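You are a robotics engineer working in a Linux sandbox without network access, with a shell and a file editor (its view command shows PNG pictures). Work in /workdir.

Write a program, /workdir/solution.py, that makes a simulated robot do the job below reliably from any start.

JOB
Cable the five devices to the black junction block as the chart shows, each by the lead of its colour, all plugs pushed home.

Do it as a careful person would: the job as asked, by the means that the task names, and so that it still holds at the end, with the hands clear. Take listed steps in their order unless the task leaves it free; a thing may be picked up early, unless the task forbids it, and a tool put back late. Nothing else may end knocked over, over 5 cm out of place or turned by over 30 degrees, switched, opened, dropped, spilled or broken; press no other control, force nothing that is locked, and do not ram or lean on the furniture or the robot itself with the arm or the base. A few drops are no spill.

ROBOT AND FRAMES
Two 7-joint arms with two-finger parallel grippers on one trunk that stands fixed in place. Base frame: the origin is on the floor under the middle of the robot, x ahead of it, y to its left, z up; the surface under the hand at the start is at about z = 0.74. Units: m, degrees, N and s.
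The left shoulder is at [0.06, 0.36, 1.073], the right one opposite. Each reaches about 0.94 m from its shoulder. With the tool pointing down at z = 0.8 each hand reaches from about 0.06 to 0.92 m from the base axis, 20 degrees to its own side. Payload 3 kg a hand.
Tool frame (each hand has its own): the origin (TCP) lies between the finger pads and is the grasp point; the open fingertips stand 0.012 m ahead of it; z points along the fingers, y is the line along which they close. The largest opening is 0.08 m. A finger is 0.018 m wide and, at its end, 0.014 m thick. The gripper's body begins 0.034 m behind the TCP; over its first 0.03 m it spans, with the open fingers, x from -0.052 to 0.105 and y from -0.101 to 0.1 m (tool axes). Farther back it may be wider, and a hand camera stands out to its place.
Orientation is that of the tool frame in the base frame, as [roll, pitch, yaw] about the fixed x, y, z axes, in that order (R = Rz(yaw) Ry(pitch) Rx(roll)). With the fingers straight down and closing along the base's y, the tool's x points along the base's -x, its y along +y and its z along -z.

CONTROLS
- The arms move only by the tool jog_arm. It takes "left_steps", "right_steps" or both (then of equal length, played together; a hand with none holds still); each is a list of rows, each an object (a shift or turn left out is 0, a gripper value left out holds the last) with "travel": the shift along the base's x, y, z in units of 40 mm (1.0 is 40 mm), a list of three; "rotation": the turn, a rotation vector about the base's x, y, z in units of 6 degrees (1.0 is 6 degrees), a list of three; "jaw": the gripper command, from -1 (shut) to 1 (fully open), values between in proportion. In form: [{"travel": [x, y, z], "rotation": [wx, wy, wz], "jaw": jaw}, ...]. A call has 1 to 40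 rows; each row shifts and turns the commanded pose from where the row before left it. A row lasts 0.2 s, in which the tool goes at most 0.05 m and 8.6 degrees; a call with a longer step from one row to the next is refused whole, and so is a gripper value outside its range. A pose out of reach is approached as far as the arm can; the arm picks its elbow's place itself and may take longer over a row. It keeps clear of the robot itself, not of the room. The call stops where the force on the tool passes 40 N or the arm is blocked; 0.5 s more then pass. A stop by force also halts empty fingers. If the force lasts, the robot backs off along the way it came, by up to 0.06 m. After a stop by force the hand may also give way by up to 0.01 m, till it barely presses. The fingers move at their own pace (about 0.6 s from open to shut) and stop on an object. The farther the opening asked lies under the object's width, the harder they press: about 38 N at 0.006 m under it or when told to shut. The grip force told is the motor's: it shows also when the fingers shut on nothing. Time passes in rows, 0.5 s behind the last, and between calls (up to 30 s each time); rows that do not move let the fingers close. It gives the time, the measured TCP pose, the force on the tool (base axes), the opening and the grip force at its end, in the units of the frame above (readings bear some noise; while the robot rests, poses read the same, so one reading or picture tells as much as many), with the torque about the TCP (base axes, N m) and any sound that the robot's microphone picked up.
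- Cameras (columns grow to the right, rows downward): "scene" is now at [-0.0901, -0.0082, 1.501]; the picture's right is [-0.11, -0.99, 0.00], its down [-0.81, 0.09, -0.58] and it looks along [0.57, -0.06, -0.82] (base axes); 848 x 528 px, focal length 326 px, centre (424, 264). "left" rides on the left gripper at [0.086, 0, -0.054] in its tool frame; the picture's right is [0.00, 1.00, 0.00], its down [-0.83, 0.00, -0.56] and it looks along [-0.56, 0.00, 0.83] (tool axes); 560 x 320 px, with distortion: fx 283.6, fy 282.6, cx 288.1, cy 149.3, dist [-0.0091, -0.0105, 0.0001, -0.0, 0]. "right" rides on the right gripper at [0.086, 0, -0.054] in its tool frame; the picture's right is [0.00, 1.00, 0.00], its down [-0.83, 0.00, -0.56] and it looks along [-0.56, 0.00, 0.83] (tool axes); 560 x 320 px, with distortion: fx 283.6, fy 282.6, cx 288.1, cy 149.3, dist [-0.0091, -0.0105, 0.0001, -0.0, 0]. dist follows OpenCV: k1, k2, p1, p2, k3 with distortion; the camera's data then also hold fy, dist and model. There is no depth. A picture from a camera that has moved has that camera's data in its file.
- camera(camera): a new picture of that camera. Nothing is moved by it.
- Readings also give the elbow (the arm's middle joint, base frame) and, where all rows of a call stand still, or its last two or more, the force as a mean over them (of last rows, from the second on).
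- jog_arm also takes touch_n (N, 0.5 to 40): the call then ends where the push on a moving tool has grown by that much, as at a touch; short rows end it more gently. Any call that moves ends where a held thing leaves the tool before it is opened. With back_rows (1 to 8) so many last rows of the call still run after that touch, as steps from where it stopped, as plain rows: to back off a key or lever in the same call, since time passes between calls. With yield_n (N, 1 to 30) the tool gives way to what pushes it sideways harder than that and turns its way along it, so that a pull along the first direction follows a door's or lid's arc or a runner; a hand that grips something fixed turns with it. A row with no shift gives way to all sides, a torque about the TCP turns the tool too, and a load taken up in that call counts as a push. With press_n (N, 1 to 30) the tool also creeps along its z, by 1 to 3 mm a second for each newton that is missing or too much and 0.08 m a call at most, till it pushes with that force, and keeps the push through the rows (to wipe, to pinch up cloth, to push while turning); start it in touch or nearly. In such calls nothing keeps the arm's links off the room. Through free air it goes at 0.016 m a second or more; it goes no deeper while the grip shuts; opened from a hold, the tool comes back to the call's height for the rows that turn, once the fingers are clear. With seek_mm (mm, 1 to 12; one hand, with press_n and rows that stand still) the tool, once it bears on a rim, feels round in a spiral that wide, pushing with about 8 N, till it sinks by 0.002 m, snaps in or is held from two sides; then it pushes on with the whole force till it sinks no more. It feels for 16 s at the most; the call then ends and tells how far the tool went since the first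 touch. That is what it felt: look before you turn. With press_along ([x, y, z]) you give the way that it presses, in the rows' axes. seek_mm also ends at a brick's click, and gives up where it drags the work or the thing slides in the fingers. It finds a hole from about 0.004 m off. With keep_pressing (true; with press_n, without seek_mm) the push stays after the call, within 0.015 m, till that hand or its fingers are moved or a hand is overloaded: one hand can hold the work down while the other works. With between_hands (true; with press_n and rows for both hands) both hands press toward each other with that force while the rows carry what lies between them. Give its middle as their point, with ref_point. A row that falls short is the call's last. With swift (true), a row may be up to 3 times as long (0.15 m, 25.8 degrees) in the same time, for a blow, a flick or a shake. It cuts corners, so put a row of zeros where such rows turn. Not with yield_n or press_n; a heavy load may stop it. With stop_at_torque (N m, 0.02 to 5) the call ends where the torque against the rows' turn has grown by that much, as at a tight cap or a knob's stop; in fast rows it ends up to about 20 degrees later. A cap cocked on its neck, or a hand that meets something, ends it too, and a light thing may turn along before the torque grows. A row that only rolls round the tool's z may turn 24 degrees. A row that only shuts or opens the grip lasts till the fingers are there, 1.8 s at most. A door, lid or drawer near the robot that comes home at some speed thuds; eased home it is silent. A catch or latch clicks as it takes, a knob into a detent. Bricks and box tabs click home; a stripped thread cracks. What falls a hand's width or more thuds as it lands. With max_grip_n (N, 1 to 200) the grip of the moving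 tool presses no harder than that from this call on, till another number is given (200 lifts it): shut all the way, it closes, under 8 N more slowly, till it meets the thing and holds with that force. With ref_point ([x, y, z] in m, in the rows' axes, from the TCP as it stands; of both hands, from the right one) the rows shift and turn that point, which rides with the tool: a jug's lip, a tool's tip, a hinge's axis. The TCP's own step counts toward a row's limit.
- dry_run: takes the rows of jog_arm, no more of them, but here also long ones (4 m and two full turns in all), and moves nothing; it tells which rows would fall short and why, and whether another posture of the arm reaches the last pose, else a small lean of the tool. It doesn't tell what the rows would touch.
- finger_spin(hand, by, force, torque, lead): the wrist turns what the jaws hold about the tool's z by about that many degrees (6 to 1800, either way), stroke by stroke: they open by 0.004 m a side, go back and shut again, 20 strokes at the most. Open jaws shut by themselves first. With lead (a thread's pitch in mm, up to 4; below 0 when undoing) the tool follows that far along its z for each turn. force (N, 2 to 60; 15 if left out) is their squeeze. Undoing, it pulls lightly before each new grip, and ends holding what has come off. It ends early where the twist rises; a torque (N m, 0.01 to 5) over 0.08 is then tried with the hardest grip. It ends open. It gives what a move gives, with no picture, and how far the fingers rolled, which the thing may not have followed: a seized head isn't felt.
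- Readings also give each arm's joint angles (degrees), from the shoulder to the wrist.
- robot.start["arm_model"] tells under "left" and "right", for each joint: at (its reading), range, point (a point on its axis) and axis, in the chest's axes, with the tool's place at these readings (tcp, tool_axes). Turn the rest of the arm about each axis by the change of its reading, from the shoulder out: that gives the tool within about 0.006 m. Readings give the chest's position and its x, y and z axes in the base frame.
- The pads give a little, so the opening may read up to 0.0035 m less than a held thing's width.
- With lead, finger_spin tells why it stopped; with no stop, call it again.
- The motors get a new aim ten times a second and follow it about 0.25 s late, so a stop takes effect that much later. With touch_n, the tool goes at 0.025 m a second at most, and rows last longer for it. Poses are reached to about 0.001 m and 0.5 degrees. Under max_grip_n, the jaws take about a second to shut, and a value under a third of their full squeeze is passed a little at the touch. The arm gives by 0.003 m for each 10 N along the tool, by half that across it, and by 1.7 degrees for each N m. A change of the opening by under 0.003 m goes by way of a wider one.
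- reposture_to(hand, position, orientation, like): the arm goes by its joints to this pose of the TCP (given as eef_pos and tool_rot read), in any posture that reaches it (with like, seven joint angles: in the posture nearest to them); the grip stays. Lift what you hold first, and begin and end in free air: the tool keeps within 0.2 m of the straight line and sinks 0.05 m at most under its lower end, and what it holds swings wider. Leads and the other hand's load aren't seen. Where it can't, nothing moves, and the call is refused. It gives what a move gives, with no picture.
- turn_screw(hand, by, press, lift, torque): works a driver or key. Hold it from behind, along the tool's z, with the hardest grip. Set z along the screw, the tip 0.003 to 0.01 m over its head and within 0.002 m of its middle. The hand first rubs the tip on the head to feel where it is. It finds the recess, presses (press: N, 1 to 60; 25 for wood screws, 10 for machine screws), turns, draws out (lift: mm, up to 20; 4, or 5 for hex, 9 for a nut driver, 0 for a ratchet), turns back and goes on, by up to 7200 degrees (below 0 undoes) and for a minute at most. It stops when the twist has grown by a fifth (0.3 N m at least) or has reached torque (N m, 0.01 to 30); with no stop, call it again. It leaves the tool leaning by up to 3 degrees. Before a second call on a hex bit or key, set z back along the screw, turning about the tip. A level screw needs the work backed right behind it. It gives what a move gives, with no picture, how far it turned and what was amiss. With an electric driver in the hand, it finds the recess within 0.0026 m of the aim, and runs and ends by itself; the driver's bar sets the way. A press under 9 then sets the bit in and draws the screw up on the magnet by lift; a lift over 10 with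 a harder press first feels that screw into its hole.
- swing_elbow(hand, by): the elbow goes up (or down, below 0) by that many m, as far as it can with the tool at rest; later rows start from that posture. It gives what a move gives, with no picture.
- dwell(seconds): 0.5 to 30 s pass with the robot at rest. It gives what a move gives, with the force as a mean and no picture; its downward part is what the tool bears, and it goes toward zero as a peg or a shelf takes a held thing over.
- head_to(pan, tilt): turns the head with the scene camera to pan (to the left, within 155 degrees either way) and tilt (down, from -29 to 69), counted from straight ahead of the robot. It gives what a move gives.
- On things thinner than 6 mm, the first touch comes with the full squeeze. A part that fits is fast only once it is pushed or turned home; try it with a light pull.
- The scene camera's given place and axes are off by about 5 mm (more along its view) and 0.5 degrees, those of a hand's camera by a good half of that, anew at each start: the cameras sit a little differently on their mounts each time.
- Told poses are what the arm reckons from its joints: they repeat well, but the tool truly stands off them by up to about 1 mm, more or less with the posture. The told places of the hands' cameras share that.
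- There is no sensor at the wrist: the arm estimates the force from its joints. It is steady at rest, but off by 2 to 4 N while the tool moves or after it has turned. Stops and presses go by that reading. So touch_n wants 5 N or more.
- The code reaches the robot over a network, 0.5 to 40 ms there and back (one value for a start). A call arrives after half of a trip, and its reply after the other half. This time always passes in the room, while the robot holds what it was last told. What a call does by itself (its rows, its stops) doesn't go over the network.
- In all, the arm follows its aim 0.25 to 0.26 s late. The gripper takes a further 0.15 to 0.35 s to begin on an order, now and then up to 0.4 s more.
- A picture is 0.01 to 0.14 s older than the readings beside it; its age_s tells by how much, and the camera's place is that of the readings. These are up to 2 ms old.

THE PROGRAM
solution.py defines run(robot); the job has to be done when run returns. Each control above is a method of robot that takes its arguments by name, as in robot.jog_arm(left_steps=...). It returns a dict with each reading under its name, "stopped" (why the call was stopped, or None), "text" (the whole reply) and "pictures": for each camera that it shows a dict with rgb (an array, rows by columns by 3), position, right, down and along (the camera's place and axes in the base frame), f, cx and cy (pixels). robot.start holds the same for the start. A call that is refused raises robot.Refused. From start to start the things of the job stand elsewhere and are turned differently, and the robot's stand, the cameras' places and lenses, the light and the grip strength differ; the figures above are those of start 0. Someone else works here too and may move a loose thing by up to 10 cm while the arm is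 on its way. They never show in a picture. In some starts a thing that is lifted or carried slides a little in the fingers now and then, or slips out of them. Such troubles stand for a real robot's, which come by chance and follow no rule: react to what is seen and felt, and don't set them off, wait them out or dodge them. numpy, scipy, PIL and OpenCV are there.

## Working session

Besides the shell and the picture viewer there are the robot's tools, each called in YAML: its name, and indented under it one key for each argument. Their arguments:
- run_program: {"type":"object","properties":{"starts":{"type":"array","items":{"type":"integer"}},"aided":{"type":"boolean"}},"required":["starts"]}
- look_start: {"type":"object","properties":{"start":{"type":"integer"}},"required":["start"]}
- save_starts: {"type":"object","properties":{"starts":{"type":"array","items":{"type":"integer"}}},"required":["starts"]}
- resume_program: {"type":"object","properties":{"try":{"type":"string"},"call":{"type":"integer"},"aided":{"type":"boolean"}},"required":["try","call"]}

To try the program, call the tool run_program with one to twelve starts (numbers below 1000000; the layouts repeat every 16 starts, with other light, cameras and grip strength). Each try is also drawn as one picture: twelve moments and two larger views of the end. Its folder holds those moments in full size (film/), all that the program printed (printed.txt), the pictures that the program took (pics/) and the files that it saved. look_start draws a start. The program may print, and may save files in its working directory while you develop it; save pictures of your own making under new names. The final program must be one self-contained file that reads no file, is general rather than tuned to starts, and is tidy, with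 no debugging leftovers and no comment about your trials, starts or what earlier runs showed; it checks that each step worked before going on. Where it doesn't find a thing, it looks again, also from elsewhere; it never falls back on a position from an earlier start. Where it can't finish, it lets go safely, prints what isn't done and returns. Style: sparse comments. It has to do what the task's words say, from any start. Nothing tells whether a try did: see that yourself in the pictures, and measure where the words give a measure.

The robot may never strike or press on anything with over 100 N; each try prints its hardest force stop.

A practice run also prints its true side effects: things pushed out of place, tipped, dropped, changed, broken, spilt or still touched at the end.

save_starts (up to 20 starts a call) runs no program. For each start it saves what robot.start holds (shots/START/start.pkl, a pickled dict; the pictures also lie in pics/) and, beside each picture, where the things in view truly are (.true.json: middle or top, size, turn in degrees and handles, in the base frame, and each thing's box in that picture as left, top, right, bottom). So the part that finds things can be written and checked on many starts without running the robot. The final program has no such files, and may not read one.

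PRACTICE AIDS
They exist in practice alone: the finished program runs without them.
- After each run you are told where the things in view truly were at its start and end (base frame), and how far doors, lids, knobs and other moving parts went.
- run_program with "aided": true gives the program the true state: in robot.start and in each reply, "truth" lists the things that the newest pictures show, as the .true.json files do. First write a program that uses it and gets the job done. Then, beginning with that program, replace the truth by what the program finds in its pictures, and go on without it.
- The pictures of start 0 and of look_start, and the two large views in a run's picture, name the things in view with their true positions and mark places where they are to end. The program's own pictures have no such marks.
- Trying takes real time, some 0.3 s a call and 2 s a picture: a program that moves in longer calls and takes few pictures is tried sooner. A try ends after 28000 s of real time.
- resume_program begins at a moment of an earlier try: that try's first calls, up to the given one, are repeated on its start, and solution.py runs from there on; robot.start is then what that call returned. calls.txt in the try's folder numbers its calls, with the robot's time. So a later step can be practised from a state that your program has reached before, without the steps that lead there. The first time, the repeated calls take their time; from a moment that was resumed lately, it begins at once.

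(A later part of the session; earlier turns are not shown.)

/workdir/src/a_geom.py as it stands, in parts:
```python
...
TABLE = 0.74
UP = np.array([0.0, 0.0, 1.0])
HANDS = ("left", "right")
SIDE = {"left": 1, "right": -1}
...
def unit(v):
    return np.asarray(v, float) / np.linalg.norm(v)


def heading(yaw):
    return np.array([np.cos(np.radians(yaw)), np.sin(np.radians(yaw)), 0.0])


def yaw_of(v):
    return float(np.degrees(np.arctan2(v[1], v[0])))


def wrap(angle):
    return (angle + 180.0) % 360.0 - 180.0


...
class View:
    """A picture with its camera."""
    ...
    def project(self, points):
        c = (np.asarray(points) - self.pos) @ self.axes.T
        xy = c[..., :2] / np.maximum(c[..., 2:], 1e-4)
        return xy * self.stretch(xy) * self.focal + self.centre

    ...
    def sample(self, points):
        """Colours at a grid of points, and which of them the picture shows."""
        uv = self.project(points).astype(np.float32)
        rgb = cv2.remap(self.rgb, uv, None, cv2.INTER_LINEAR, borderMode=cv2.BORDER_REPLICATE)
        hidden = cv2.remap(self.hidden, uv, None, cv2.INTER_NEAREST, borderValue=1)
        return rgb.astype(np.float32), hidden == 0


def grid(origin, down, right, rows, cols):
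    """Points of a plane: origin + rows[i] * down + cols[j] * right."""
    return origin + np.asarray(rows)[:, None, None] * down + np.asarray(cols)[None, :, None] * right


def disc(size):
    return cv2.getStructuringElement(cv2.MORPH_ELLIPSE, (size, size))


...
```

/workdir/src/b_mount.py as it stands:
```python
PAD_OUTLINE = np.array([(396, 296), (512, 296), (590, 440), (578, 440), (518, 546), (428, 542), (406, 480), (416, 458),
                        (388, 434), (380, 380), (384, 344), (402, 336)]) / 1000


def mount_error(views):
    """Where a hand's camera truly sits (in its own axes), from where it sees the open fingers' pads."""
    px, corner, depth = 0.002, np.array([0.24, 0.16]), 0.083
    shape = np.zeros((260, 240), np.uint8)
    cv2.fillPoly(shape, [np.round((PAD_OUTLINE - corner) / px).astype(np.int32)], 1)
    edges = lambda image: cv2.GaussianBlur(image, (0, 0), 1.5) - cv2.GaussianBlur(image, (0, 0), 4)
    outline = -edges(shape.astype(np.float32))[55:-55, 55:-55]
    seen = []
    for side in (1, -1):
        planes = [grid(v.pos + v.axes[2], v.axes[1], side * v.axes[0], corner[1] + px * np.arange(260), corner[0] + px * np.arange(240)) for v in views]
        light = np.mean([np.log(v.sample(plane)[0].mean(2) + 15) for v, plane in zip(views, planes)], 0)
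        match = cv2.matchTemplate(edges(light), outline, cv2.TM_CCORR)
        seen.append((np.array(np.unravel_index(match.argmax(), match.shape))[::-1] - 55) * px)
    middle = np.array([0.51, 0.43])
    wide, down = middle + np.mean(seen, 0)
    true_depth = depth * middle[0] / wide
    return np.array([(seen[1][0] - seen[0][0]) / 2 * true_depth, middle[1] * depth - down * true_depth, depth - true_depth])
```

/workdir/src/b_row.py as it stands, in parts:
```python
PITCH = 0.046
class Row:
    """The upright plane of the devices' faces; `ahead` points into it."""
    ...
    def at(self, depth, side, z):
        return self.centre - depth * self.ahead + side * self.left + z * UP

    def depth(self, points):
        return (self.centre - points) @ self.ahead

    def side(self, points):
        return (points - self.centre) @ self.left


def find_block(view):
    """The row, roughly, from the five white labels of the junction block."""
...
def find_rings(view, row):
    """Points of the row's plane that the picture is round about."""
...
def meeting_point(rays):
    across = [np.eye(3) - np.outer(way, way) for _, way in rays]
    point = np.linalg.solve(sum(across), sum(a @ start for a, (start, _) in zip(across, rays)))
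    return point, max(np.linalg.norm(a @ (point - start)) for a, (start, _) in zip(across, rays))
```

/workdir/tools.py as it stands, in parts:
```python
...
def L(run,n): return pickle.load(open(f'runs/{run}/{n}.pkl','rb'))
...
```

```bash
cd /workdir && cat >> src/b_row.py <<'EOF'


def fit_row(views, row):
    """The row's plane as each hand measures it, from rings that it saw twice."""
    points = {}
    for hand, own in views.items():
        rings = [(view, point) for view in own for point in find_rings(view, row)]
        meetings = [meeting_point([(a.pos, unit(p - a.pos)), (b.pos, unit(q - b.pos))])
                    for (a, p), (b, q) in itertools.combinations(rings, 2) if a is not b and np.linalg.norm(p - q) < 0.03]
        points[hand] = np.array([p for p, miss in meetings if miss < 0.002 and abs(row.depth(p)) < 0.035])
        if len(points[hand]) < 3:
            return None
    pairs = [p - q for p, q in itertools.permutations(np.vstack(list(points.values())), 2) if row.side(p) - row.side(q) > 0.15]
    turned = Row(row.centre, np.median([yaw_of(pair) - 90 for pair in pairs]) if pairs else row.yaw)
    return {hand: Row(turned.at(np.median(turned.depth(own)), 0, 0), turned.yaw) for hand, own in points.items()}


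class Socket:
    """A socket, where each hand sees it, and the picture of its label."""

    def __init__(self, sightings, row):
        slant = lambda view, point: abs(row.side(point) - row.side(view.pos)) + 0.05
        mean = lambda some: np.average([p for _, _, p in some], 0, [slant(v, p) ** -2 for _, v, p in some])
        self.pos = mean(sightings)
        self.place = {hand: mean([s for s in sightings if s[0] == hand] or sightings) for hand in HANDS}
        self.side = row.side(self.pos)
        self.on_block = abs(self.side) < 2.6 * PITCH
        _, view, point = min(sightings, key=lambda s: slant(*s[1:]))
        half = 0.0105 if self.on_block else 0.032
        patch = grid(point + 0.0245 * UP, -UP, -row.left, np.linspace(-0.007, 0.007, 29), np.arange(-half, half, 0.0005))
        self.label = view.sample(patch)[0].mean(2)
        self.colour = None
        self.home = False


def find_sockets(views, rows):
    sightings = [(hand, view, point) for hand, own in views.items() for view in own for point in find_rings(view, rows[hand])]
    height = np.median([point[2] for _, _, point in sightings])
    row = rows["left"]
    sightings = sorted((s for s in sightings if abs(s[2][2] - height) < 0.004), key=lambda s: -row.side(s[2]))
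    groups = []
    for sighting in sightings:
        if not groups or np.linalg.norm(groups[-1][-1][2] - sighting[2]) > 0.012:
            groups.append([])
        groups[-1].append(sighting)
    return [Socket(group, row) for group in groups]
EOF
cat > dev.py <<'EOF'
import sys,time,pickle,glob,os,json
for f in sorted(glob.glob('src/[ab]_*.py')): exec(open(f).read())
from tools import L
np.set_printoptions(precision=1,suppress=True,linewidth=200)
S=[1,2,3,4,5,6,8,9,10,12,13,14]
def setup(s):
    f=f'tmp/setup{s}.pkl'
    row=find_block(View(L(f'009_start{s}','scene')[0]))
    views={h:[View(L(f'009_start{s}',f'row{i}_{h}')[0]) for i in range(4)] for h in HANDS}
    mount={h:mount_error(views[h]) for h in HANDS}
    for h in HANDS:
        for v in views[h]: v.pos=v.pos+mount[h]@v.axes
    rows=fit_row(views,row)
    socks=find_sockets(views,rows)
    return mount,rows,socks
def cached(s):
    f=f'tmp/setup{s}.pkl'
    if not os.path.exists(f): pickle.dump(setup(s),open(f,'wb'))
    return pickle.load(open(f,'rb'))
def V(s,n,h):
    v=View(L(f'009_start{s}',n)[0]); v.pos=v.pos+cached(s)[0][h]@v.axes; return v
def truth(s):
    d=json.load(open(f'shots/{s}/pics/000_scene.true.json'))
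    return d['things'] if 'things' in d else d
def save(im,name='tmp/a.png'): cv2.imwrite(name,np.clip(im,0,255).astype(np.uint8)[:,:,::-1] if im.ndim==3 else im)
EOF
cat > t_s.py <<'EOF'
exec(open('dev.py').read())
ims=[]
for s in S:
    mount,rows,socks=cached(s)
    print(s,len(socks),round(rows['left'].yaw,2),np.array([k.side*1000 for k in socks]),np.array([(k.pos[2]-0.782)*1000 for k in socks]))
    row=rows['left']; o=[]
    for h,(a,b) in zip(HANDS,[(0.5,0),(0,-0.5)]):
        pts=grid(row.at(0,0,0.7475),-row.ahead,row.left,np.arange(-0.01,0.31,0.001),np.arange(a,b,-0.001))
        o.append(V(s,'survey_'+h,h).sample(pts)[0])
    ims.append(np.hstack(o))
save(np.vstack([np.hstack(ims[i:i+2]) for i in range(0,12,2)]))
EOF
python t_s.py
```

```text
1 10 0.23 [ 295.6  185.9   88.    42.7   -3.5  -49.8  -95.2 -193.1 -303.  -413.1] [1.3 1.1 0.9 0.9 0.8 0.6 0.6 0.7 0.8 0.6]
2 10 -0.08 [ 293.8  183.9   85.4   39.7   -6.8  -52.9  -98.6 -197.  -307.3 -417.9] [ 1.   0.5  0.7  0.1  0.2  0.5 -0.3 -0.4 -0.7 -0.9]
3 10 -0.12 [ 299.5  189.    90.3   44.5   -1.1  -46.8  -93.  -191.8 -302.6 -411.6] [1.5 1.3 0.9 0.8 0.9 1.  0.8 0.3 0.  0.5]
4 10 0.13 [ 297.4  187.2   89.2   43.5   -2.5  -48.4  -94.1 -192.3 -302.5 -412.6] [2.  1.8 1.7 1.3 1.3 1.2 0.8 0.4 0.  0. ]
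5 10 0.1 [ 293.6  184.1   86.1   40.6   -5.3  -51.8  -97.1 -195.  -304.8 -415.3] [1.5 1.  1.4 1.1 1.  0.9 0.8 0.4 0.4 0.5]
6 10 -0.21 [ 300.   189.4   91.4   46.3    0.6  -46.   -91.2 -189.3 -299.4 -408.8] [ 1.8  1.9  1.8  1.3  1.2  1.7  0.9  0.5 -0.3  0.5]
8 10 -0.07 [ 290.7  181.2   83.3   37.7   -8.5  -54.8 -100.1 -198.  -307.7 -417.7] [ 0.8  0.9  1.1  0.3  0.7  0.8  0.2 -0.3 -0.5 -0.5]
9 10 0.02 [ 299.6  189.5   91.8   46.     0.2  -46.   -92.  -189.7 -299.9 -409.5] [ 1.8  1.7  1.7  0.8  0.8  1.3  0.6  0.3 -0.5 -0.5]
10 10 -0.08 [ 299.4  189.6   92.    46.6    0.4  -45.9  -91.5 -189.4 -299.2 -409.3] [ 1.   0.6  0.7  0.2 -0.   0.2 -0.1 -0.1 -0.1 -0.4]
12 10 -0.08 [ 297.1  186.9   88.2   43.2   -2.8  -49.1  -94.8 -193.4 -303.6 -412.8] [ 0.7  0.9  0.7  0.  -0.   0.4 -0.3 -0.1 -0.2 -0.5]
13 10 -0.09 [ 299.4  189.    91.2   45.3   -1.1  -46.9  -93.2 -191.1 -301.4 -411.3] [1.7 1.7 1.6 0.8 1.1 1.6 0.6 0.3 0.  0.5]
14 10 0.02 [ 299.   189.2   91.2   45.6   -0.4  -46.5  -92.  -190.  -299.6 -409.7] [-0.5 -0.6 -0.1  0.8  0.4 -0.2 -0.2 -0.4 -0.4 -0.5]
```

View /workdir/tmp/a.png

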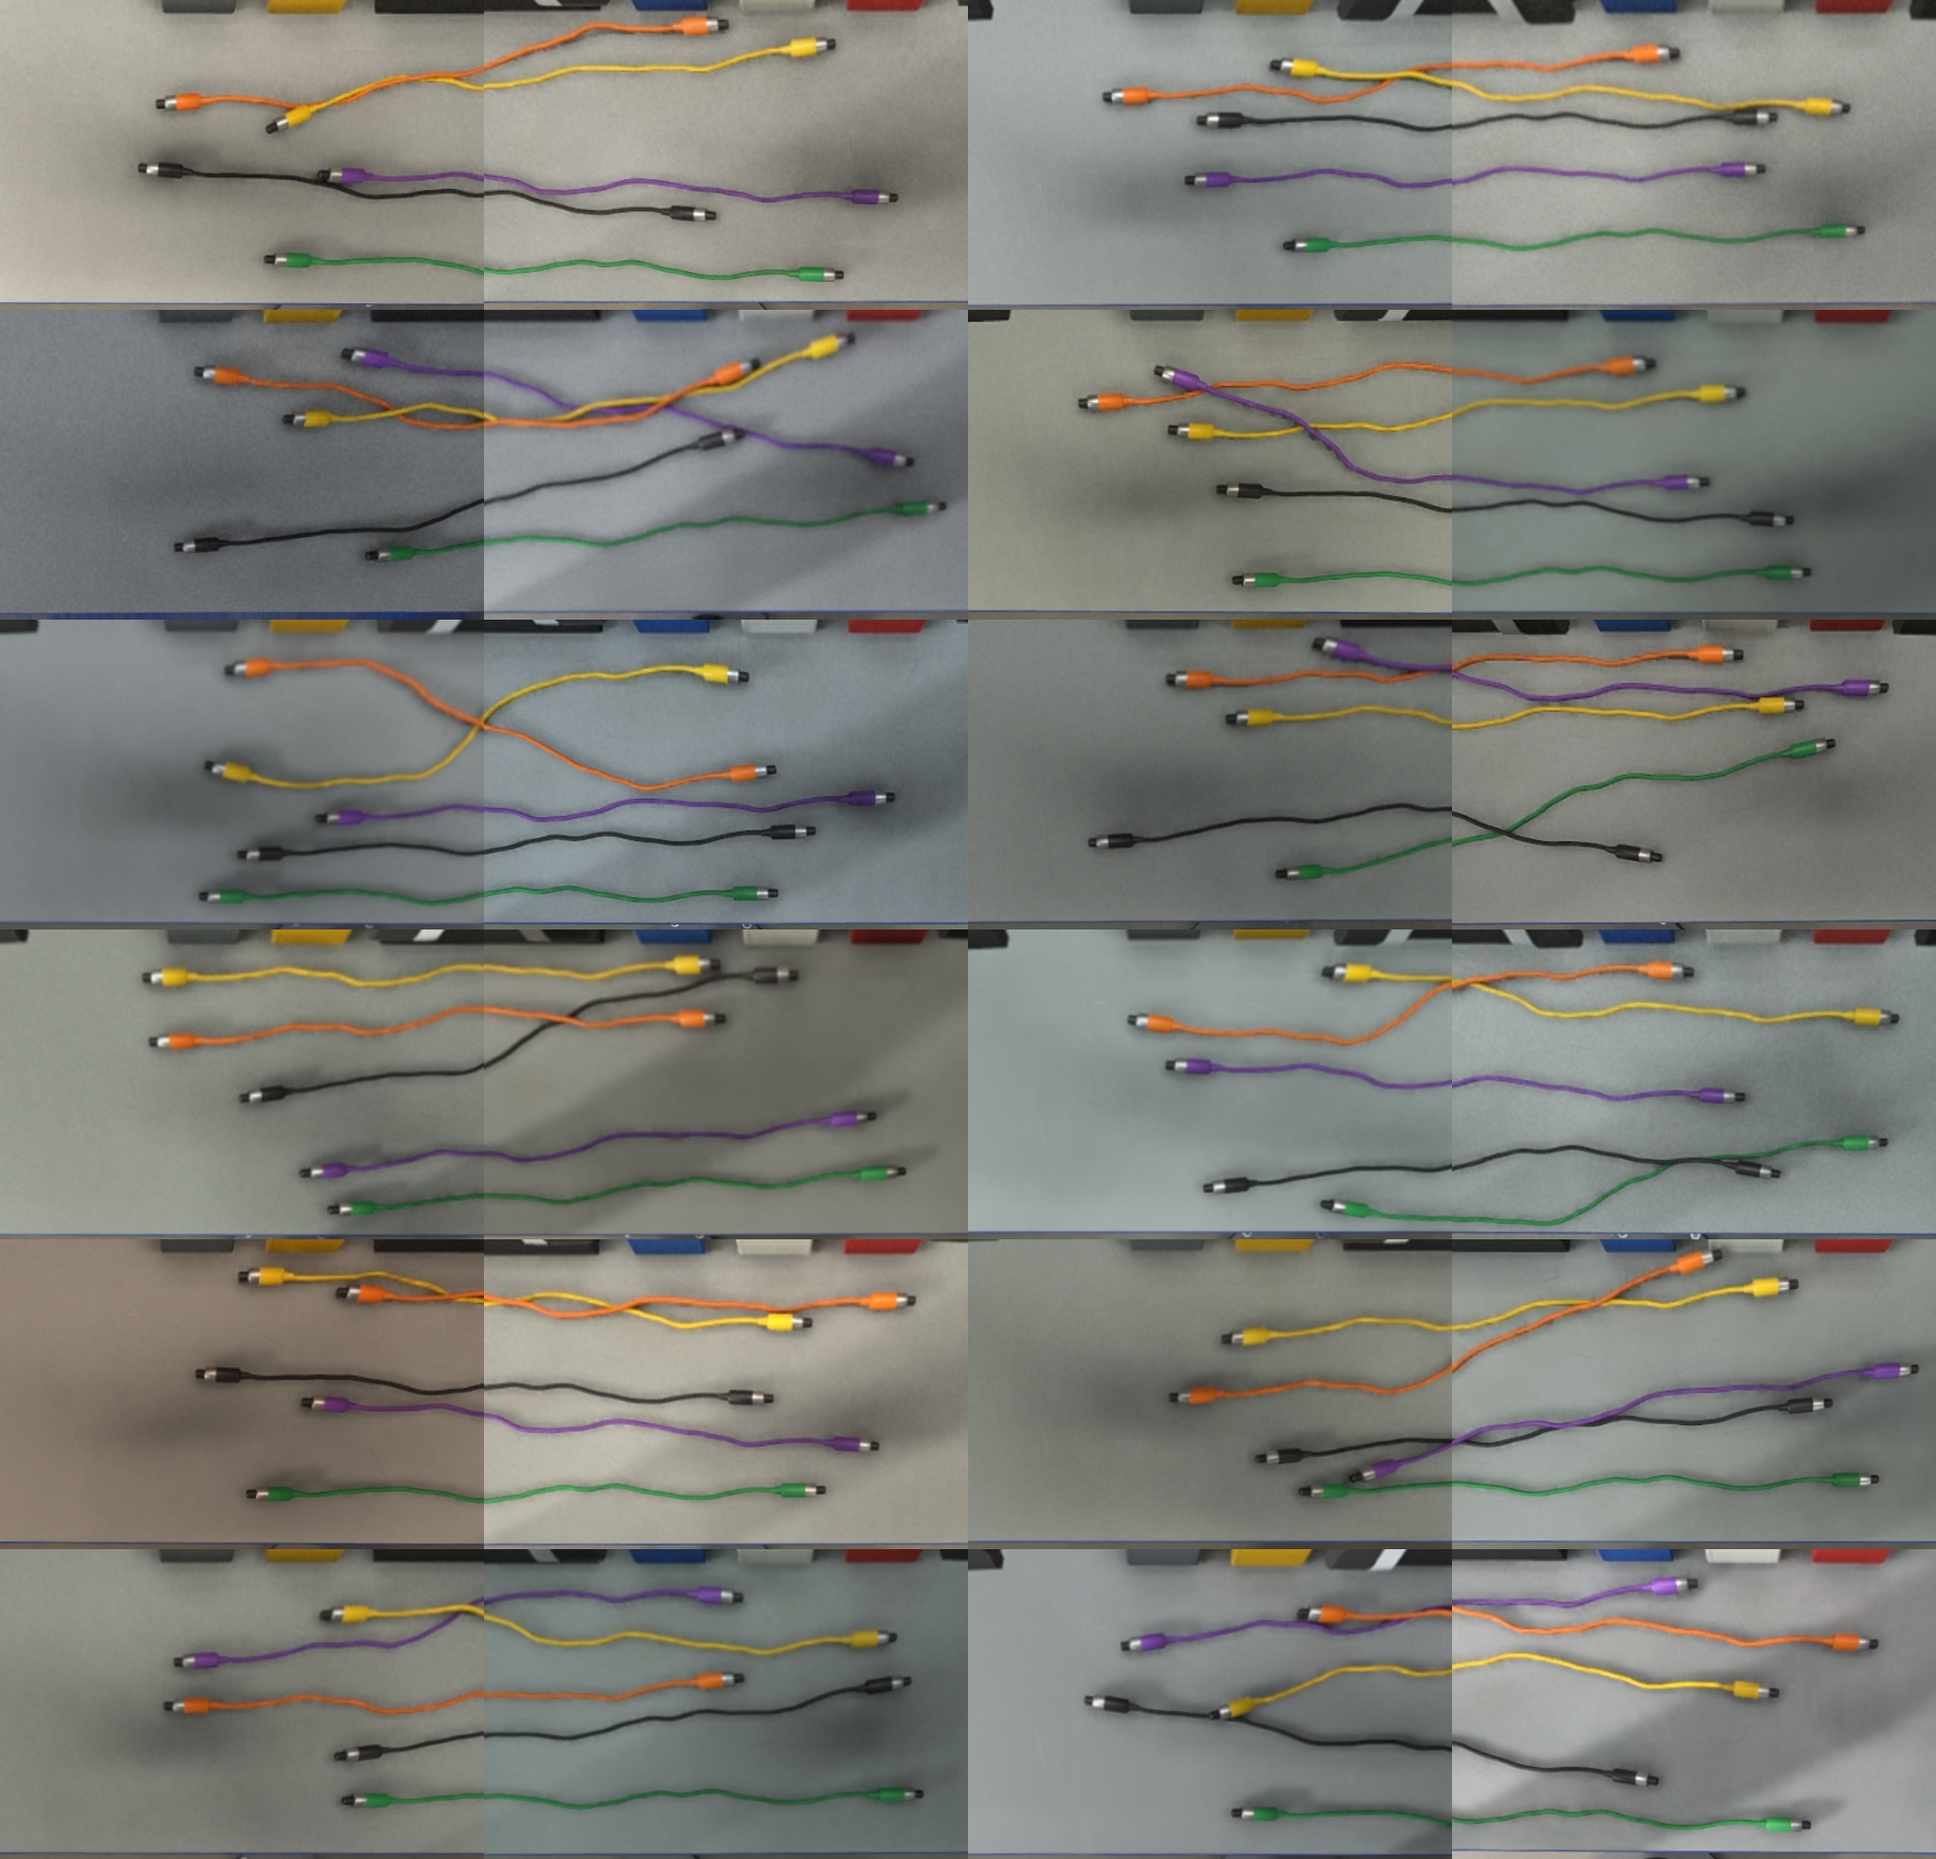

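```bash
cd /workdir && cat > t_col.py <<'EOF'
exec(open('dev.py').read())
st={}
for s in S:
    mount,rows,socks=cached(s); row=rows['left']
    for h in HANDS:
        v=V(s,'survey_'+h,h)
        for t in truth(s):
            if 'plug' not in t['name']: continue
            c=np.array(t['centre'])
            if row.side(c)*SIDE[h]<0.0: continue
            ax=heading(t['yaw']+90); ax=ax*np.sign(ax[1])*SIDE[h]
            p=grid(c-0.006*ax,ax,np.cross(UP,ax),np.linspace(-0.007,0.007,8),np.linspace(-0.004,0.004,5))
            bg=np.median(v.sample(grid(c,ax,np.cross(UP,ax),np.linspace(-0.04,0.04,20),np.linspace(-0.02,0.02,20)))[0].reshape(-1,3),0)
            r=v.sample(p)[0].reshape(-1,3)/bg
            hsv=cv2.cvtColor(r[None].astype(np.float32),cv2.COLOR_RGB2HSV)[0]
            nose=v.sample(grid(c+0.023*ax,ax,np.cross(UP,ax),np.linspace(-0.002,0.002,3),np.linspace(-0.002,0.002,3)))[0].reshape(-1,3)/bg
            st.setdefault(t['name'],[]).append([*np.median(hsv,0),np.median(nose)])
np.set_printoptions(precision=2)
for k,v in st.items(): print(k,len(v),np.percentile(v,[0,10,50,90,100],axis=0).T.round(2).tolist())
EOF
python t_col.py
```

```text
orange plug 24 [[22.99, 23.63, 24.39, 26.23, 30.44], [0.68, 0.7, 0.78, 0.82, 0.82], [1.38, 1.55, 1.72, 1.88, 2.07], [0.32, 0.39, 0.47, 0.56, 0.73]]
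green plug 24 [[133.97, 134.78, 135.96, 136.95, 138.53], [0.49, 0.51, 0.56, 0.6, 0.62], [0.83, 0.95, 0.99, 1.13, 1.23], [0.3, 0.36, 0.43, 0.5, 0.65]]
purple plug 24 [[271.25, 274.37, 276.09, 279.03, 280.26], [0.43, 0.46, 0.51, 0.52, 0.54], [0.95, 1.0, 1.14, 1.37, 1.55], [0.33, 0.4, 0.47, 0.55, 0.57]]
yellow plug 24 [[44.9, 45.23, 46.33, 48.84, 63.33], [0.68, 0.71, 0.79, 0.84, 0.87], [1.39, 1.59, 1.65, 1.96, 2.46], [0.35, 0.39, 0.44, 0.54, 0.72]]
black plug 24 [[21.14, 26.43, 246.96, 313.05, 326.9], [0.02, 0.03, 0.05, 0.07, 0.15], [0.33, 0.36, 0.41, 0.58, 0.66], [0.34, 0.36, 0.46, 0.54, 0.63]]
```

```bash
cd /workdir && cat > src/b_plugs.py <<'EOF'


HUES = {"orange": 24, "yellow": 46, "green": 136, "purple": 276}
COLOURS = (*HUES, "black")
RADIUS = 0.0075
BENCH_DEPTH = 0.305


def colour_shares(relative):
    """How much each pixel, given relative to a neutral ground, is of each lead's colour."""
    hue, saturation, value = cv2.split(cv2.cvtColor(relative.astype(np.float32), cv2.COLOR_RGB2HSV))
    vivid = np.clip((saturation - 0.2) / 0.2, 0, 1) * np.clip((value - 0.35) / 0.2, 0, 1)
    off = np.array([np.abs(wrap(hue - h)) for h in HUES.values()])
    shares = {name: vivid * (o == off.min(0)) * (o < 35) for name, o in zip(HUES, off)}
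    shares["black"] = np.clip((0.85 - value) / 0.3, 0, 1) * (1 - vivid)
    return shares


class Plug:
    """A loose plug: the middle of its coloured body, and the way its tip points."""

    def __init__(self, colour, pos, yaw, score=1.0):
        self.colour, self.pos, self.yaw, self.score = colour, pos, yaw, score
        self.way, self.left = heading(yaw), heading(yaw + 90)


def plug_pattern():
    """Sample points (mm along and across a plug), and their weights on its own colour and on black."""
    along, across = (a.ravel() for a in np.mgrid[-26.25:42:1.5, -11.25:12:1.5])
    wide = np.abs(across)

    def part(start, end, inner, outer):
        inside = (along > start) & (along < end) & (wide >= inner) & (wide < outer)
        return inside / inside.sum()

    own = (part(-13, 13, 0, 7.5) - 0.5 * part(-13, 13, 7.5, 12) - 0.5 * part(13, 22, 0, 4.5)
           + 0.4 * part(-27, -13, 0, 3) - 0.35 * part(-27, -13, 4.5, 9))
    black = 0.6 * part(24, 34, 0, 4.5) - 0.25 * part(26, 34, 6, 10.5) - 0.2 * part(35, 42, 0, 4.5)
    used = (own != 0) | (black != 0)
    return along[used], across[used], own[used] / 2, black[used] / 2


class Bench:
    """The bench seen from above in one picture, a pixel to the millimetre."""

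    def __init__(self, view, row, depths, sides):
        self.view, self.row = view, row
        self.origin = row.at(depths[0], sides[0], TABLE + RADIUS)
        self.points = grid(self.origin, -row.ahead, row.left, *(np.arange(0, b - a, 0.001) for a, b in (depths, sides)))
        self.rgb, seen = view.sample(self.points)
        depth = row.depth(self.points)
        self.seen = seen & (depth > 0.003) & (depth < BENCH_DEPTH)
        usual = np.median(self.rgb[self.seen], 0) if self.seen.any() else np.full(3, 128)
        ground = cv2.medianBlur(np.where(self.seen[..., None], self.rgb, usual).astype(np.uint8), 51)
        self.shares = {name: (share * self.seen).astype(np.float32) for name, share in colour_shares(self.rgb / (ground + 1.0)).items()}

    def pixel(self, points):
        offset = (points - self.origin) * 1000
        return np.stack([offset @ self.row.left, -offset @ self.row.ahead], -1).astype(np.float32)

    def read(self, image, points):
        uv = self.pixel(points)
        return cv2.remap(image, uv.reshape(-1, uv.shape[-2], 2), None, cv2.INTER_LINEAR).reshape(uv.shape[:-1])

    def fit(self, colour, pos):
        along, across, own, black = plug_pattern()
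        yaw = 0.0
        for turns, shifts in ((np.arange(0, 360, 10), np.arange(-6, 7, 3)), (np.arange(-9, 10, 3), np.arange(-3, 4, 1)),
                              (np.arange(-2, 3, 1), np.arange(-1, 1.1, 0.5))):
            yaws = yaw + turns
            shapes = np.array([np.outer(along, heading(y)) + np.outer(across, heading(y + 90)) for y in yaws]) / 1000
            places = pos + np.array([(x, y, 0) for x in shifts for y in shifts]) / 1000
            points = places[:, None, None] + shapes
            score = self.read(self.shares[colour], points) @ own + self.read(self.shares["black"], points) @ black
            i, j = np.unravel_index(score.argmax(), score.shape)
            pos, yaw = places[i], yaws[j]
        # The visible skin lies above the axis, and so seems shifted away from the camera.
        sight = pos - self.view.pos
        along = sight @ heading(yaw)
        return Plug(colour, pos - heading(yaw) * 0.7 * RADIUS * along / np.sqrt(sight @ sight - along ** 2), wrap(yaw), score.max())

    def plugs(self, colours=COLOURS):
        found = []
        for colour in colours:
            solid = cv2.filter2D(self.shares[colour], -1, disc(13) / disc(13).sum())
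            solid = cv2.GaussianBlur(solid, (0, 0), 3)
            peaks = np.argwhere((solid == cv2.dilate(solid, disc(15))) & (solid > 0.5))
            found += [self.fit(colour, self.points[i, j]) for i, j in sorted(peaks, key=lambda p: -solid[tuple(p)])[:5]]
        return distinct(found)


def distinct(plugs):
    kept = []
    for plug in sorted(plugs, key=lambda p: -p.score):
        if plug.score > MIN_SCORE and all(np.linalg.norm(plug.pos - k.pos) > (0.03 if k.colour == plug.colour else 0.012) for k in kept):
            kept.append(plug)
    return kept


MIN_SCORE = 0.2
EOF
python - <<'EOF'
import re
p='/workdir/src/a_geom.py'
s=open(p).read()
s+='''

def hide_fingers(view):
    rows, cols = np.indices(view.hidden.shape)
    x, y = (cols - view.centre[0]) / view.focal[0], (rows - view.centre[1]) / view.focal[1]
    view.hidden[(y > 0.22) & (np.abs(x) > 0.31) & (np.abs(x) < 0.5 + y)] = 1
'''
open(p,'w').write(s)
EOF
sed -i "s/v.pos=v.pos+cached(s)\[0\]\[h\]@v.axes; return v/v.pos=v.pos+cached(s)[0][h]@v.axes; hide_fingers(v); return v/" dev.py
cat > t_p.py <<'EOF'
exec(open('dev.py').read())
E=[];F=[]
for s in S:
    mount,rows,socks=cached(s)
    for h in HANDS:
        row=rows[h]
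        t0=time.time()
        b=Bench(V(s,'survey_'+h,h),row,(0,0.31),(-0.05,0.6) if h=='left' else (-0.6,0.05))
        ps=b.plugs(); dt=time.time()-t0
        T=[t for t in truth(s) if 'plug' in t['name'] and row.side(np.array(t['centre']))*SIDE[h]>0]
        for t in T:
            c=np.array(t['centre']); ax=heading(t['yaw']+90); ax=ax*np.sign(ax[1])*SIDE[h]; c=c-0.006*ax
            m=[p for p in ps if p.colour==t['name'].split()[0] and np.linalg.norm(p.pos-c)<0.015]
            if not m: print('MISS',s,h,t['name']); continue
            p=m[0]; ps.remove(p); e=p.pos-c
            E.append([e@ax*1000,e@np.cross(UP,ax)*1000,wrap(p.yaw-yaw_of(ax)),p.score*100])
            if abs(E[-1][2])>5 or p.score<0.55 or np.hypot(*E[-1][:2])>4: print(s,h,t['name'],np.array(E[-1]),t['tilt'],t['centre'][2])
        F+=[(s,h,p.colour,round(p.score,2)) for p in ps]
E=np.array(E); print(len(E),E.mean(0),E.std(0),E.min(0),dt); print(F)
EOF
python t_p.py
```

```text
MISS 6 left purple plug
10 left orange plug [-4.   1.2  0.  82.5] 90 0.747
10 left yellow plug [-4.   1.4  0.  77.7] 90 0.747
14 left orange plug [ 0.9  5.   1.  79.4] 89 0.748
119 [-0.2  0.1 -0.2 84.2] [1.5 1.7 0.8 4.4] [-4.  -3.8 -2.  65.6] 0.6795055866241455
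[(1, 'left', 'black', np.float64(0.47)), (1, 'left', 'yellow', np.float64(0.42)), (1, 'left', 'yellow', np.float64(0.41)), (1, 'left', 'orange', np.float64(0.41)), (1, 'left', 'orange', np.float64(0.41)), (1, 'right', 'orange', np.float64(0.45)), (1, 'right', 'orange', np.float64(0.44)), (1, 'right', 'orange', np.float64(0.43)), (1, 'right', 'yellow', np.float64(0.42)), (1, 'right', 'yellow', np.float64(0.41)), (1, 'right', 'yellow', np.float64(0.4)), (1, 'right', 'black', np.float64(0.3)), (1, 'right', 'black', np.float64(0.24)), (2, 'left', 'yellow', np.float64(0.44)), (2, 'left', 'orange', np.float64(0.44)), (2, 'left', 'yellow', np.float64(0.44)), (2, 'left', 'yellow', np.float64(0.43)), (2, 'left', 'orange', np.float64(0.42)), (2, 'left', 'orange', np.float64(0.4)), (2, 'left', 'black', np.float64(0.24)), (2, 'left', 'black', np.float64(0.22)), (2, 'right', 'yellow', np.float64(0.44)), (2, 'right', 'orange', np.float64(0.41)), (2, 'right', 'yellow', np.float64(0.41)), (2, 'right', 'orange', np.float64(0.39)), (2, 'right', 'orange', np.float64(0.39)), (2, 'right', 'yellow', np.float64(0.39)), (2, 'right', 'black', np.float64(0.31)), (2, 'right', 'black', np.float64(0.24)), (3, 'left', 'yellow', np.float64(0.46)), (3, 'left', 'orange', np.float64(0.45)), (3, 'left', 'orange', np.float64(0.43)), (3, 'left', 'yellow', np.float64(0.42)), (3, 'left', 'yellow', np.float64(0.41)), (3, 'left', 'black', np.float64(0.41)), (3, 'left', 'orange', np.float64(0.4)), (3, 'left', 'black', np.float64(0.37)), (3, 'left', 'black', np.float64(0.22)), (3, 'left', 'black', np.float64(0.22)), (3, 'right', 'yellow', np.float64(0.64)), (3, 'right', 'orange', np.float64(0.44)), (3, 'right', 'yellow', np.float64(0.44)), (3, 'right', 'purple', np.float64(0.44)), (3, 'right', 'yellow', np.float64(0.43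)), (3, 'right', 'orange', np.float64(0.41)), (3, 'right', 'yellow', np.float64(0.41)), (3, 'right', 'orange', np.float64(0.4)), (3, 'right', 'black', np.float64(0.36)), (3, 'right', 'black', np.float64(0.29)), (4, 'left', 'yellow', np.float64(0.5)), (4, 'left', 'yellow', np.float64(0.48)), (4, 'left', 'orange', np.float64(0.47)), (4, 'left', 'orange', np.float64(0.43)), (4, 'left', 'yellow', np.float64(0.41)), (4, 'left', 'orange', np.float64(0.41)), (4, 'left', 'purple', np.float64(0.37)), (4, 'left', 'black', np.float64(0.32)), (4, 'left', 'black', np.float64(0.21)), (4, 'left', 'black', np.float64(0.21)), (4, 'right', 'yellow', np.float64(0.46)), (4, 'right', 'orange', np.float64(0.43)), (4, 'right', 'yellow', np.float64(0.41)), (4, 'right', 'yellow', np.float64(0.4)), (4, 'right', 'orange', np.float64(0.4)), (4, 'right', 'orange', np.float64(0.38)), (4, 'right', 'black', np.float64(0.26)), (4, 'right', 'black', np.float64(0.23)), (4, 'right', 'black', np.float64(0.22)), (5, 'left', 'orange', np.float64(0.45)), (5, 'left', 'orange', np.float64(0.43)), (5, 'left', 'orange', np.float64(0.43)), (5, 'left', 'orange', np.float64(0.41)), (5, 'left', 'yellow', np.float64(0.41)), (5, 'left', 'yellow', np.float64(0.4)), (5, 'left', 'yellow', np.float64(0.39)), (5, 'left', 'yellow', np.float64(0.39)), (5, 'left', 'black', np.float64(0.36)), (5, 'left', 'black', np.float64(0.3)), (5, 'right', 'yellow', np.float64(0.47)), (5, 'right', 'yellow', np.float64(0.44)), (5, 'right', 'orange', np.float64(0.41)), (5, 'right', 'yellow', np.float64(0.41)), (5, 'right', 'orange', np.float64(0.41)), (5, 'right', 'orange', np.float64(0.4)), (5, 'right', 'black', np.float64(0.4)), (5, 'right', 'orange', np.float64(0.37)), (5, 'right', 'black', np.float64(0.21)), (6, 'left', 'orange', np.float64(0.48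)), (6, 'left', 'black', np.float64(0.48)), (6, 'left', 'orange', np.float64(0.47)), (6, 'left', 'orange', np.float64(0.44)), (6, 'left', 'orange', np.float64(0.43)), (6, 'left', 'yellow', np.float64(0.42)), (6, 'left', 'yellow', np.float64(0.41)), (6, 'left', 'yellow', np.float64(0.4)), (6, 'left', 'purple', np.float64(0.38)), (6, 'left', 'purple', np.float64(0.38)), (6, 'left', 'purple', np.float64(0.36)), (6, 'left', 'black', np.float64(0.27)), (6, 'left', 'black', np.float64(0.25)), (6, 'left', 'black', np.float64(0.24)), (6, 'right', 'orange', np.float64(0.45)), (6, 'right', 'yellow', np.float64(0.44)), (6, 'right', 'yellow', np.float64(0.44)), (6, 'right', 'orange', np.float64(0.41)), (6, 'right', 'orange', np.float64(0.41)), (6, 'right', 'yellow', np.float64(0.4)), (6, 'right', 'yellow', np.float64(0.39)), (6, 'right', 'orange', np.float64(0.33)), (6, 'right', 'black', np.float64(0.24)), (6, 'right', 'black', np.float64(0.23)), (6, 'right', 'black', np.float64(0.23)), (8, 'left', 'orange', np.float64(0.49)), (8, 'left', 'yellow', np.float64(0.47)), (8, 'left', 'orange', np.float64(0.43)), (8, 'left', 'yellow', np.float64(0.43)), (8, 'left', 'black', np.float64(0.41)), (8, 'left', 'yellow', np.float64(0.41)), (8, 'left', 'orange', np.float64(0.41)), (8, 'left', 'black', np.float64(0.27)), (8, 'right', 'orange', np.float64(0.54)), (8, 'right', 'black', np.float64(0.45)), (8, 'right', 'orange', np.float64(0.44)), (8, 'right', 'orange', np.float64(0.4)), (8, 'right', 'orange', np.float64(0.4)), (8, 'right', 'yellow', np.float64(0.38)), (8, 'right', 'black', np.float64(0.23)), (9, 'left', 'yellow', np.float64(0.44)), (9, 'left', 'orange', np.float64(0.43)), (9, 'left', 'orange', np.float64(0.41)), (9, 'left', 'orange', np.float64(0.4)), (9, 'left', 'yellow', np.float64(0.38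)), (9, 'left', 'yellow', np.float64(0.38)), (9, 'left', 'black', np.float64(0.38)), (9, 'left', 'black', np.float64(0.22)), (9, 'right', 'yellow', np.float64(0.49)), (9, 'right', 'orange', np.float64(0.45)), (9, 'right', 'orange', np.float64(0.44)), (9, 'right', 'orange', np.float64(0.43)), (9, 'right', 'yellow', np.float64(0.42)), (9, 'right', 'yellow', np.float64(0.4)), (9, 'right', 'black', np.float64(0.38)), (9, 'right', 'black', np.float64(0.23)), (9, 'right', 'black', np.float64(0.2)), (10, 'left', 'orange', np.float64(0.49)), (10, 'left', 'yellow', np.float64(0.45)), (10, 'left', 'orange', np.float64(0.43)), (10, 'left', 'orange', np.float64(0.42)), (10, 'left', 'yellow', np.float64(0.42)), (10, 'left', 'yellow', np.float64(0.41)), (10, 'left', 'black', np.float64(0.34)), (10, 'left', 'black', np.float64(0.25)), (10, 'left', 'black', np.float64(0.23)), (10, 'right', 'orange', np.float64(0.43)), (10, 'right', 'yellow', np.float64(0.42)), (10, 'right', 'orange', np.float64(0.42)), (10, 'right', 'yellow', np.float64(0.42)), (10, 'right', 'yellow', np.float64(0.42)), (10, 'right', 'orange', np.float64(0.39)), (12, 'left', 'black', np.float64(0.5)), (12, 'left', 'yellow', np.float64(0.44)), (12, 'left', 'yellow', np.float64(0.43)), (12, 'left', 'orange', np.float64(0.42)), (12, 'left', 'orange', np.float64(0.42)), (12, 'left', 'yellow', np.float64(0.4)), (12, 'left', 'orange', np.float64(0.4)), (12, 'left', 'black', np.float64(0.34)), (12, 'left', 'black', np.float64(0.32)), (12, 'right', 'purple', np.float64(0.52)), (12, 'right', 'black', np.float64(0.49)), (12, 'right', 'orange', np.float64(0.45)), (12, 'right', 'yellow', np.float64(0.45)), (12, 'right', 'yellow', np.float64(0.43)), (12, 'right', 'orange', np.float64(0.43)), (12, 'right', 'yellow', np.float64(0.42)),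 (12, 'right', 'orange', np.float64(0.42)), (12, 'right', 'yellow', np.float64(0.42)), (12, 'right', 'black', np.float64(0.4)), (12, 'right', 'black', np.float64(0.23)), (13, 'left', 'yellow', np.float64(0.5)), (13, 'left', 'yellow', np.float64(0.44)), (13, 'left', 'yellow', np.float64(0.42)), (13, 'left', 'orange', np.float64(0.42)), (13, 'left', 'orange', np.float64(0.41)), (13, 'left', 'orange', np.float64(0.4)), (13, 'left', 'orange', np.float64(0.39)), (13, 'left', 'black', np.float64(0.24)), (13, 'left', 'black', np.float64(0.24)), (13, 'right', 'yellow', np.float64(0.48)), (13, 'right', 'orange', np.float64(0.43)), (13, 'right', 'yellow', np.float64(0.42)), (13, 'right', 'yellow', np.float64(0.41)), (13, 'right', 'yellow', np.float64(0.41)), (13, 'right', 'orange', np.float64(0.4)), (13, 'right', 'orange', np.float64(0.39)), (13, 'right', 'black', np.float64(0.28)), (14, 'left', 'black', np.float64(0.52)), (14, 'left', 'black', np.float64(0.49)), (14, 'left', 'black', np.float64(0.48)), (14, 'left', 'orange', np.float64(0.47)), (14, 'left', 'orange', np.float64(0.45)), (14, 'left', 'yellow', np.float64(0.43)), (14, 'left', 'orange', np.float64(0.42)), (14, 'left', 'yellow', np.float64(0.41)), (14, 'left', 'purple', np.float64(0.4)), (14, 'left', 'orange', np.float64(0.4)), (14, 'left', 'yellow', np.float64(0.39)), (14, 'right', 'black', np.float64(0.5)), (14, 'right', 'orange', np.float64(0.48)), (14, 'right', 'black', np.float64(0.46)), (14, 'right', 'orange', np.float64(0.42)), (14, 'right', 'orange', np.float64(0.42)), (14, 'right', 'yellow', np.float64(0.42)), (14, 'right', 'yellow', np.float64(0.42)), (14, 'right', 'orange', np.float64(0.41)), (14, 'right', 'yellow', np.float64(0.41)), (14, 'right', 'black', np.float64(0.33))]
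```

```bash
cd /workdir && python - <<'EOF'
p='src/a_geom.py'
s=open(p).read()
s=s[:s.index('\n\ndef hide_fingers')]
open(p,'w').write(s)
p='src/b_mount.py'
s=open(p).read()
s=s.replace('''(388, 434), (380, 380), (384, 344), (402, 336)]) / 1000
''','''(388, 434), (380, 380), (384, 344), (402, 336)]) / 1000
FINGER_OUTLINE = np.array([(355, 275), (585, 275), (690, 410), (1150, 700), (355, 700)]) / 1000
PAD_DEPTH = 0.083
''').replace("px, corner, depth = 0.002, np.array([0.24, 0.16]), 0.083","px, corner = 0.002, np.array([0.24, 0.16])")
s=s.replace("true_depth = depth *","depth = PAD_DEPTH *").replace("(seen[1][0] - seen[0][0]) / 2 * true_depth, middle[1] * depth - down * true_depth, depth - true_depth","(seen[1][0] - seen[0][0]) / 2 * depth, middle[1] * PAD_DEPTH - down * depth, PAD_DEPTH - depth")
s+='''

def correct(view, error):
    """Puts a hand's camera at its true place and marks the open fingers as hidden."""
    fingers = [view.pos + PAD_DEPTH * np.insert(FINGER_OUTLINE * [side, 1], 2, 1, 1) @ view.axes for side in (1, -1)]
    view.pos = view.pos + error @ view.axes
    for finger in fingers:
        cv2.fillPoly(view.hidden, [view.project(finger).astype(np.int32)], 1)
    return view
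'''
open(p,'w').write(s)
p='src/b_plugs.py'
s=open(p).read()
s=s.replace('''HUES = {"orange": 24, "yellow": 46, "green": 136, "purple": 276}
COLOURS = (*HUES, "black")
''','''TINTS = {"orange": (24, 0.76), "yellow": (46, 0.78), "green": (136, 0.56), "purple": (276, 0.5)}
COLOURS = (*TINTS, "black")
''')
s=s.replace('''    vivid = np.clip((saturation - 0.2) / 0.2, 0, 1) * np.clip((value - 0.35) / 0.2, 0, 1)
    off = np.array([np.abs(wrap(hue - h)) for h in HUES.values()])
    shares = {name: vivid * (o == off.min(0)) * (o < 35) for name, o in zip(HUES, off)}
    shares["black"] = np.clip((0.85 - value) / 0.3, 0, 1) * (1 - vivid)
''','''    lit = np.clip((value - 0.35) / 0.2, 0, 1)
    off = {name: np.abs(wrap(hue - tint[0])) for name, tint in TINTS.items()}
    nearest = np.minimum(np.min(list(off.values()), 0), 35)
    shares = {name: lit * (off[name] == nearest) * np.clip(2.5 * saturation / tint[1] - 1, 0, 1) for name, tint in TINTS.items()}
    shares["black"] = np.clip((0.85 - value) / 0.3, 0, 1) * (1 - lit * np.clip(saturation / 0.2 - 1, 0, 1))
''')
s=s.replace("\n\nMIN_SCORE = 0.2\n","").replace("MIN_SCORE","0.45")
open(p,'w').write(s)
p='dev.py'
s=open(p).read()
s=s.replace("v=View(L(f'009_start{s}',n)[0]); v.pos=v.pos+cached(s)[0][h]@v.axes; hide_fingers(v); return v","return correct(View(L(f'009_start{s}',n)[0]),cached(s)[0][h])")
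open(p,'w').write(s)
EOF
sed -i 's/F+=\[(s,h,p.colour,round(p.score,2)) for p in ps\]/F+=[(s,h,p.colour,round(float(p.score),2)) for p in ps if p.score>0.5]/' t_p.py
python t_p.py
cat > src/b_chart.py <<'EOF'


def find_bars(rgb):
    """The chart's five lines, as a mapping from (along a line, line number) to pixels."""
    paper = cv2.blur(cv2.morphologyEx(rgb, cv2.MORPH_CLOSE, np.ones((13, 13))), (7, 7))
    ink = 1 - (rgb / (paper + 1.0)).min(2)
    strokes = cv2.morphologyEx((ink > 0.42).astype(np.uint8), cv2.MORPH_OPEN, np.ones((1, 9)))
    count, labels, stats, _ = cv2.connectedComponentsWithStats(strokes)
    bars = []
    for i in np.flatnonzero(stats[1:, cv2.CC_STAT_WIDTH] > 45) + 1:
        y, x = np.nonzero(labels == i)
        line = np.polyfit(x, y, 1)
        if np.std(y - np.polyval(line, x)) < 2.6 and len(x) > 2.2 * np.ptp(x):
            bars.append([(end, np.polyval(line, end)) for end in (x.min(), x.max())])
    bars.sort(key=lambda bar: bar[0][1] + bar[1][1])
    ladder = np.array([(end, k) for k in range(5) for end in (0, 1)], float)
    best, mapping = 3.0, None
    for five in itertools.combinations(bars[:16], 5):
        ends = np.reshape(five, (10, 2))
        length = np.linalg.norm(ends[1] - ends[0])
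        if np.ptp(ends[::2, 0]) < 0.5 * length and 0.6 < np.linalg.norm(ends[8] - ends[0]) / length < 1.4:
            fit = cv2.findHomography(ladder, ends)[0]
            miss = np.abs(cv2.perspectiveTransform(ladder[None], fit)[0] - ends).mean() if fit is not None else np.inf
            if miss < best:
                best, mapping = miss, fit
    return mapping


def likeness(label, field):
    """How well the writing on a label is found in a field of the chart."""
    ink = label < 0.65 * cv2.morphologyEx(label, cv2.MORPH_CLOSE, np.ones((11, 11)))
    rows, cols = (np.flatnonzero(ink.sum(axis) > 1) for axis in (1, 0))
    if len(rows) < 5 or len(cols) < 5:
        return 0.0
    word = label[rows[0]:rows[-1] + 1, cols[0]:cols[-1] + 1]
    scores = [0.0]
    for height, stretch in itertools.product(range(12, 27), (0.92, 0.96, 1.0, 1.04, 1.08)):
        sized = cv2.resize(word, (int(stretch * height * word.shape[1] / word.shape[0]), height), interpolation=cv2.INTER_AREA)
        sized = cv2.copyMakeBorder(sized, 3, 3, 3, 3, cv2.BORDER_CONSTANT, value=float(np.percentile(label, 80)))
        if sized.shape[1] <= field.shape[1]:
            scores.append(cv2.matchTemplate(field, cv2.GaussianBlur(sized, (0, 0), 1.2), cv2.TM_CCOEFF_NORMED).max())
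    return max(scores)


def read_chart(rgb, sockets):
    """For each colour the two sockets that the chart joins with it, or None if it isn't legible."""
    mapping = find_bars(rgb)
    if mapping is None:
        return None

    def field(k, start, end, half):
        spots = grid(np.zeros(2), np.array([0, 1]), np.array([1, 0]), k + np.arange(-half, half, 0.025), np.arange(start, end, 0.0058))
        uv = cv2.perspectiveTransform(spots, mapping).astype(np.float32)
        return cv2.remap(rgb, uv, None, cv2.INTER_CUBIC).astype(np.float32)

    def assign(scores, least):
        picks = optimize.linear_sum_assignment(scores, maximize=True)
        return picks[1] if len(picks[1]) == 5 and np.min(np.array(scores)[picks]) > least else None

    tones = [np.median(field(k, 0.1, 0.9, 0.04), (0, 1)) / np.percentile(field(k, 0.1, 0.9, 0.5), 75, (0, 1)) for k in range(5)]
    shares = colour_shares(1.5 * np.array([tones]))
    colours = assign([[shares[name][0, k] for name in COLOURS] for k in range(5)], 0.25)
    ends = []
    for on_block, start, end in ((False, -0.64, 0.03), (True, 0.98, 1.32)):
        some = [s for s in sockets if s.on_block == on_block]
        picks = assign([[likeness(s.label, field(k, start, end, 0.45).mean(2)) for s in some] for k in range(5)], 0.65)
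        if picks is None or colours is None:
            return None
        ends.append([some[i] for i in picks])
    return {COLOURS[c]: pair for c, *pair in zip(colours, *ends)}
EOF
cat > t_c.py <<'EOF'
exec(open('dev.py').read())
np.set_printoptions(precision=2)
lsa=optimize.linear_sum_assignment
log=[]
def spy(sc,maximize):
    r=lsa(sc,maximize=maximize); a=np.array(sc).copy(); got=a[r].copy(); a[r]=-1; log.append((round(float(got.min()),2),round(float((got-a.max(1)).min()),2))); return r
optimize.linear_sum_assignment=spy
for s in S:
    mount,rows,socks=cached(s)
    for n in ('chart','scene'):
        rgb=L(f'009_start{s}',n)[0]['rgb']; log.clear()
        rgb=np.ascontiguousarray(rgb[::-1,::-1]) if n=='chart' else cv2.resize(rgb[:264,212:636],None,fx=1.5,fy=1.5,interpolation=cv2.INTER_CUBIC)
        t0=time.time(); r=read_chart(rgb,socks)
        got=r and {c:[socks.index(k) for k in v] for c,v in r.items()}
        print(s,n,got=={'orange':[0,3],'green':[1,5],'purple':[7,2],'yellow':[8,4],'black':[9,6]} or got,log,round(time.time()-t0,2),end=' | ')
    print()
EOF
python t_c.py
```

```text
6 left purple plug [-0.5 -4.9  1.  79.9] 90 0.747
6 left yellow plug [-1.4 -4.2  1.  86.3] 90 0.747
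10 left yellow plug [-4.   1.4  0.  82.2] 90 0.747
14 left orange plug [ 1.4  4.5  2.  82.8] 89 0.748
120 [-0.2  0.  -0.1 84.8] [1.5 1.8 0.7 3.9] [-4.  -4.9 -2.  65.6] 0.549396276473999
[(10, 'left', 'yellow', 0.54), (12, 'left', 'black', 0.5), (12, 'right', 'purple', 0.52), (14, 'left', 'black', 0.52), (14, 'right', 'black', 0.5)]
1 chart None [(1.0, 1.0), (0.58, 0.07)] 0.66 | 1 scene None [(0.91, 0.91), (0.58, 0.1)] 0.66 | 
2 chart None [(1.0, 1.0), (0.76, 0.13), (0.56, -0.13)] 1.04 | 2 scene None [(0.88, 0.88), (0.76, 0.12), (0.54, -0.12)] 1.03 | 
3 chart None [(1.0, 1.0), (0.45, -0.31)] 0.75 | 3 scene None [(1.0, 1.0), (0.39, -0.25)] 0.77 | 
4 chart None [(1.0, 1.0), (0.65, 0.1)] 0.65 | 4 scene None [(0.62, 0.62), (0.68, 0.11), (0.6, -0.11)] 0.97 | 
5 chart None [(1.0, 1.0), (0.71, 0.03), (0.49, -0.16)] 1.02 | 5 scene None [(1.0, 1.0), (0.57, 0.04)] 0.66 | 
6 chart None [(1.0, 1.0), (0.8, 0.1), (0.53, -0.18)] 1.03 | 6 scene None [(1.0, 1.0), (0.8, 0.1), (0.54, -0.14)] 1.07 | 
8 chart None [(1.0, 1.0), (0.59, 0.12)] 0.65 | 8 scene None [(1.0, 1.0), (0.53, 0.08)] 0.66 | 
9 chart None [(1.0, 1.0), (0.74, 0.1), (0.48, -0.11)] 1.1 | 9 scene None [(1.0, 1.0), (0.64, 0.08)] 0.71 | 
10 chart None [(1.0, 1.0), (0.49, -0.28)] 0.75 | 10 scene None [(1.0, 1.0), (0.47, -0.28)] 0.77 | 
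12 chart None [(1.0, 1.0), (0.86, 0.13), (0.56, -0.13)] 1.07 | 12 scene None [(1.0, 1.0), (0.76, 0.12), (0.56, -0.12)] 1.06 | 
13 chart None [(1.0, 1.0), (0.74, 0.07), (0.56, -0.12)] 1.07 | 13 scene None [(0.93, 0.93), (0.75, 0.09), (0.55, -0.16)] 1.07 | 
14 chart None [(1.0, 1.0), (0.62, -0.16)] 0.7 | 14 scene None [(1.0, 1.0), (0.47, -0.18)] 0.66 | 
```

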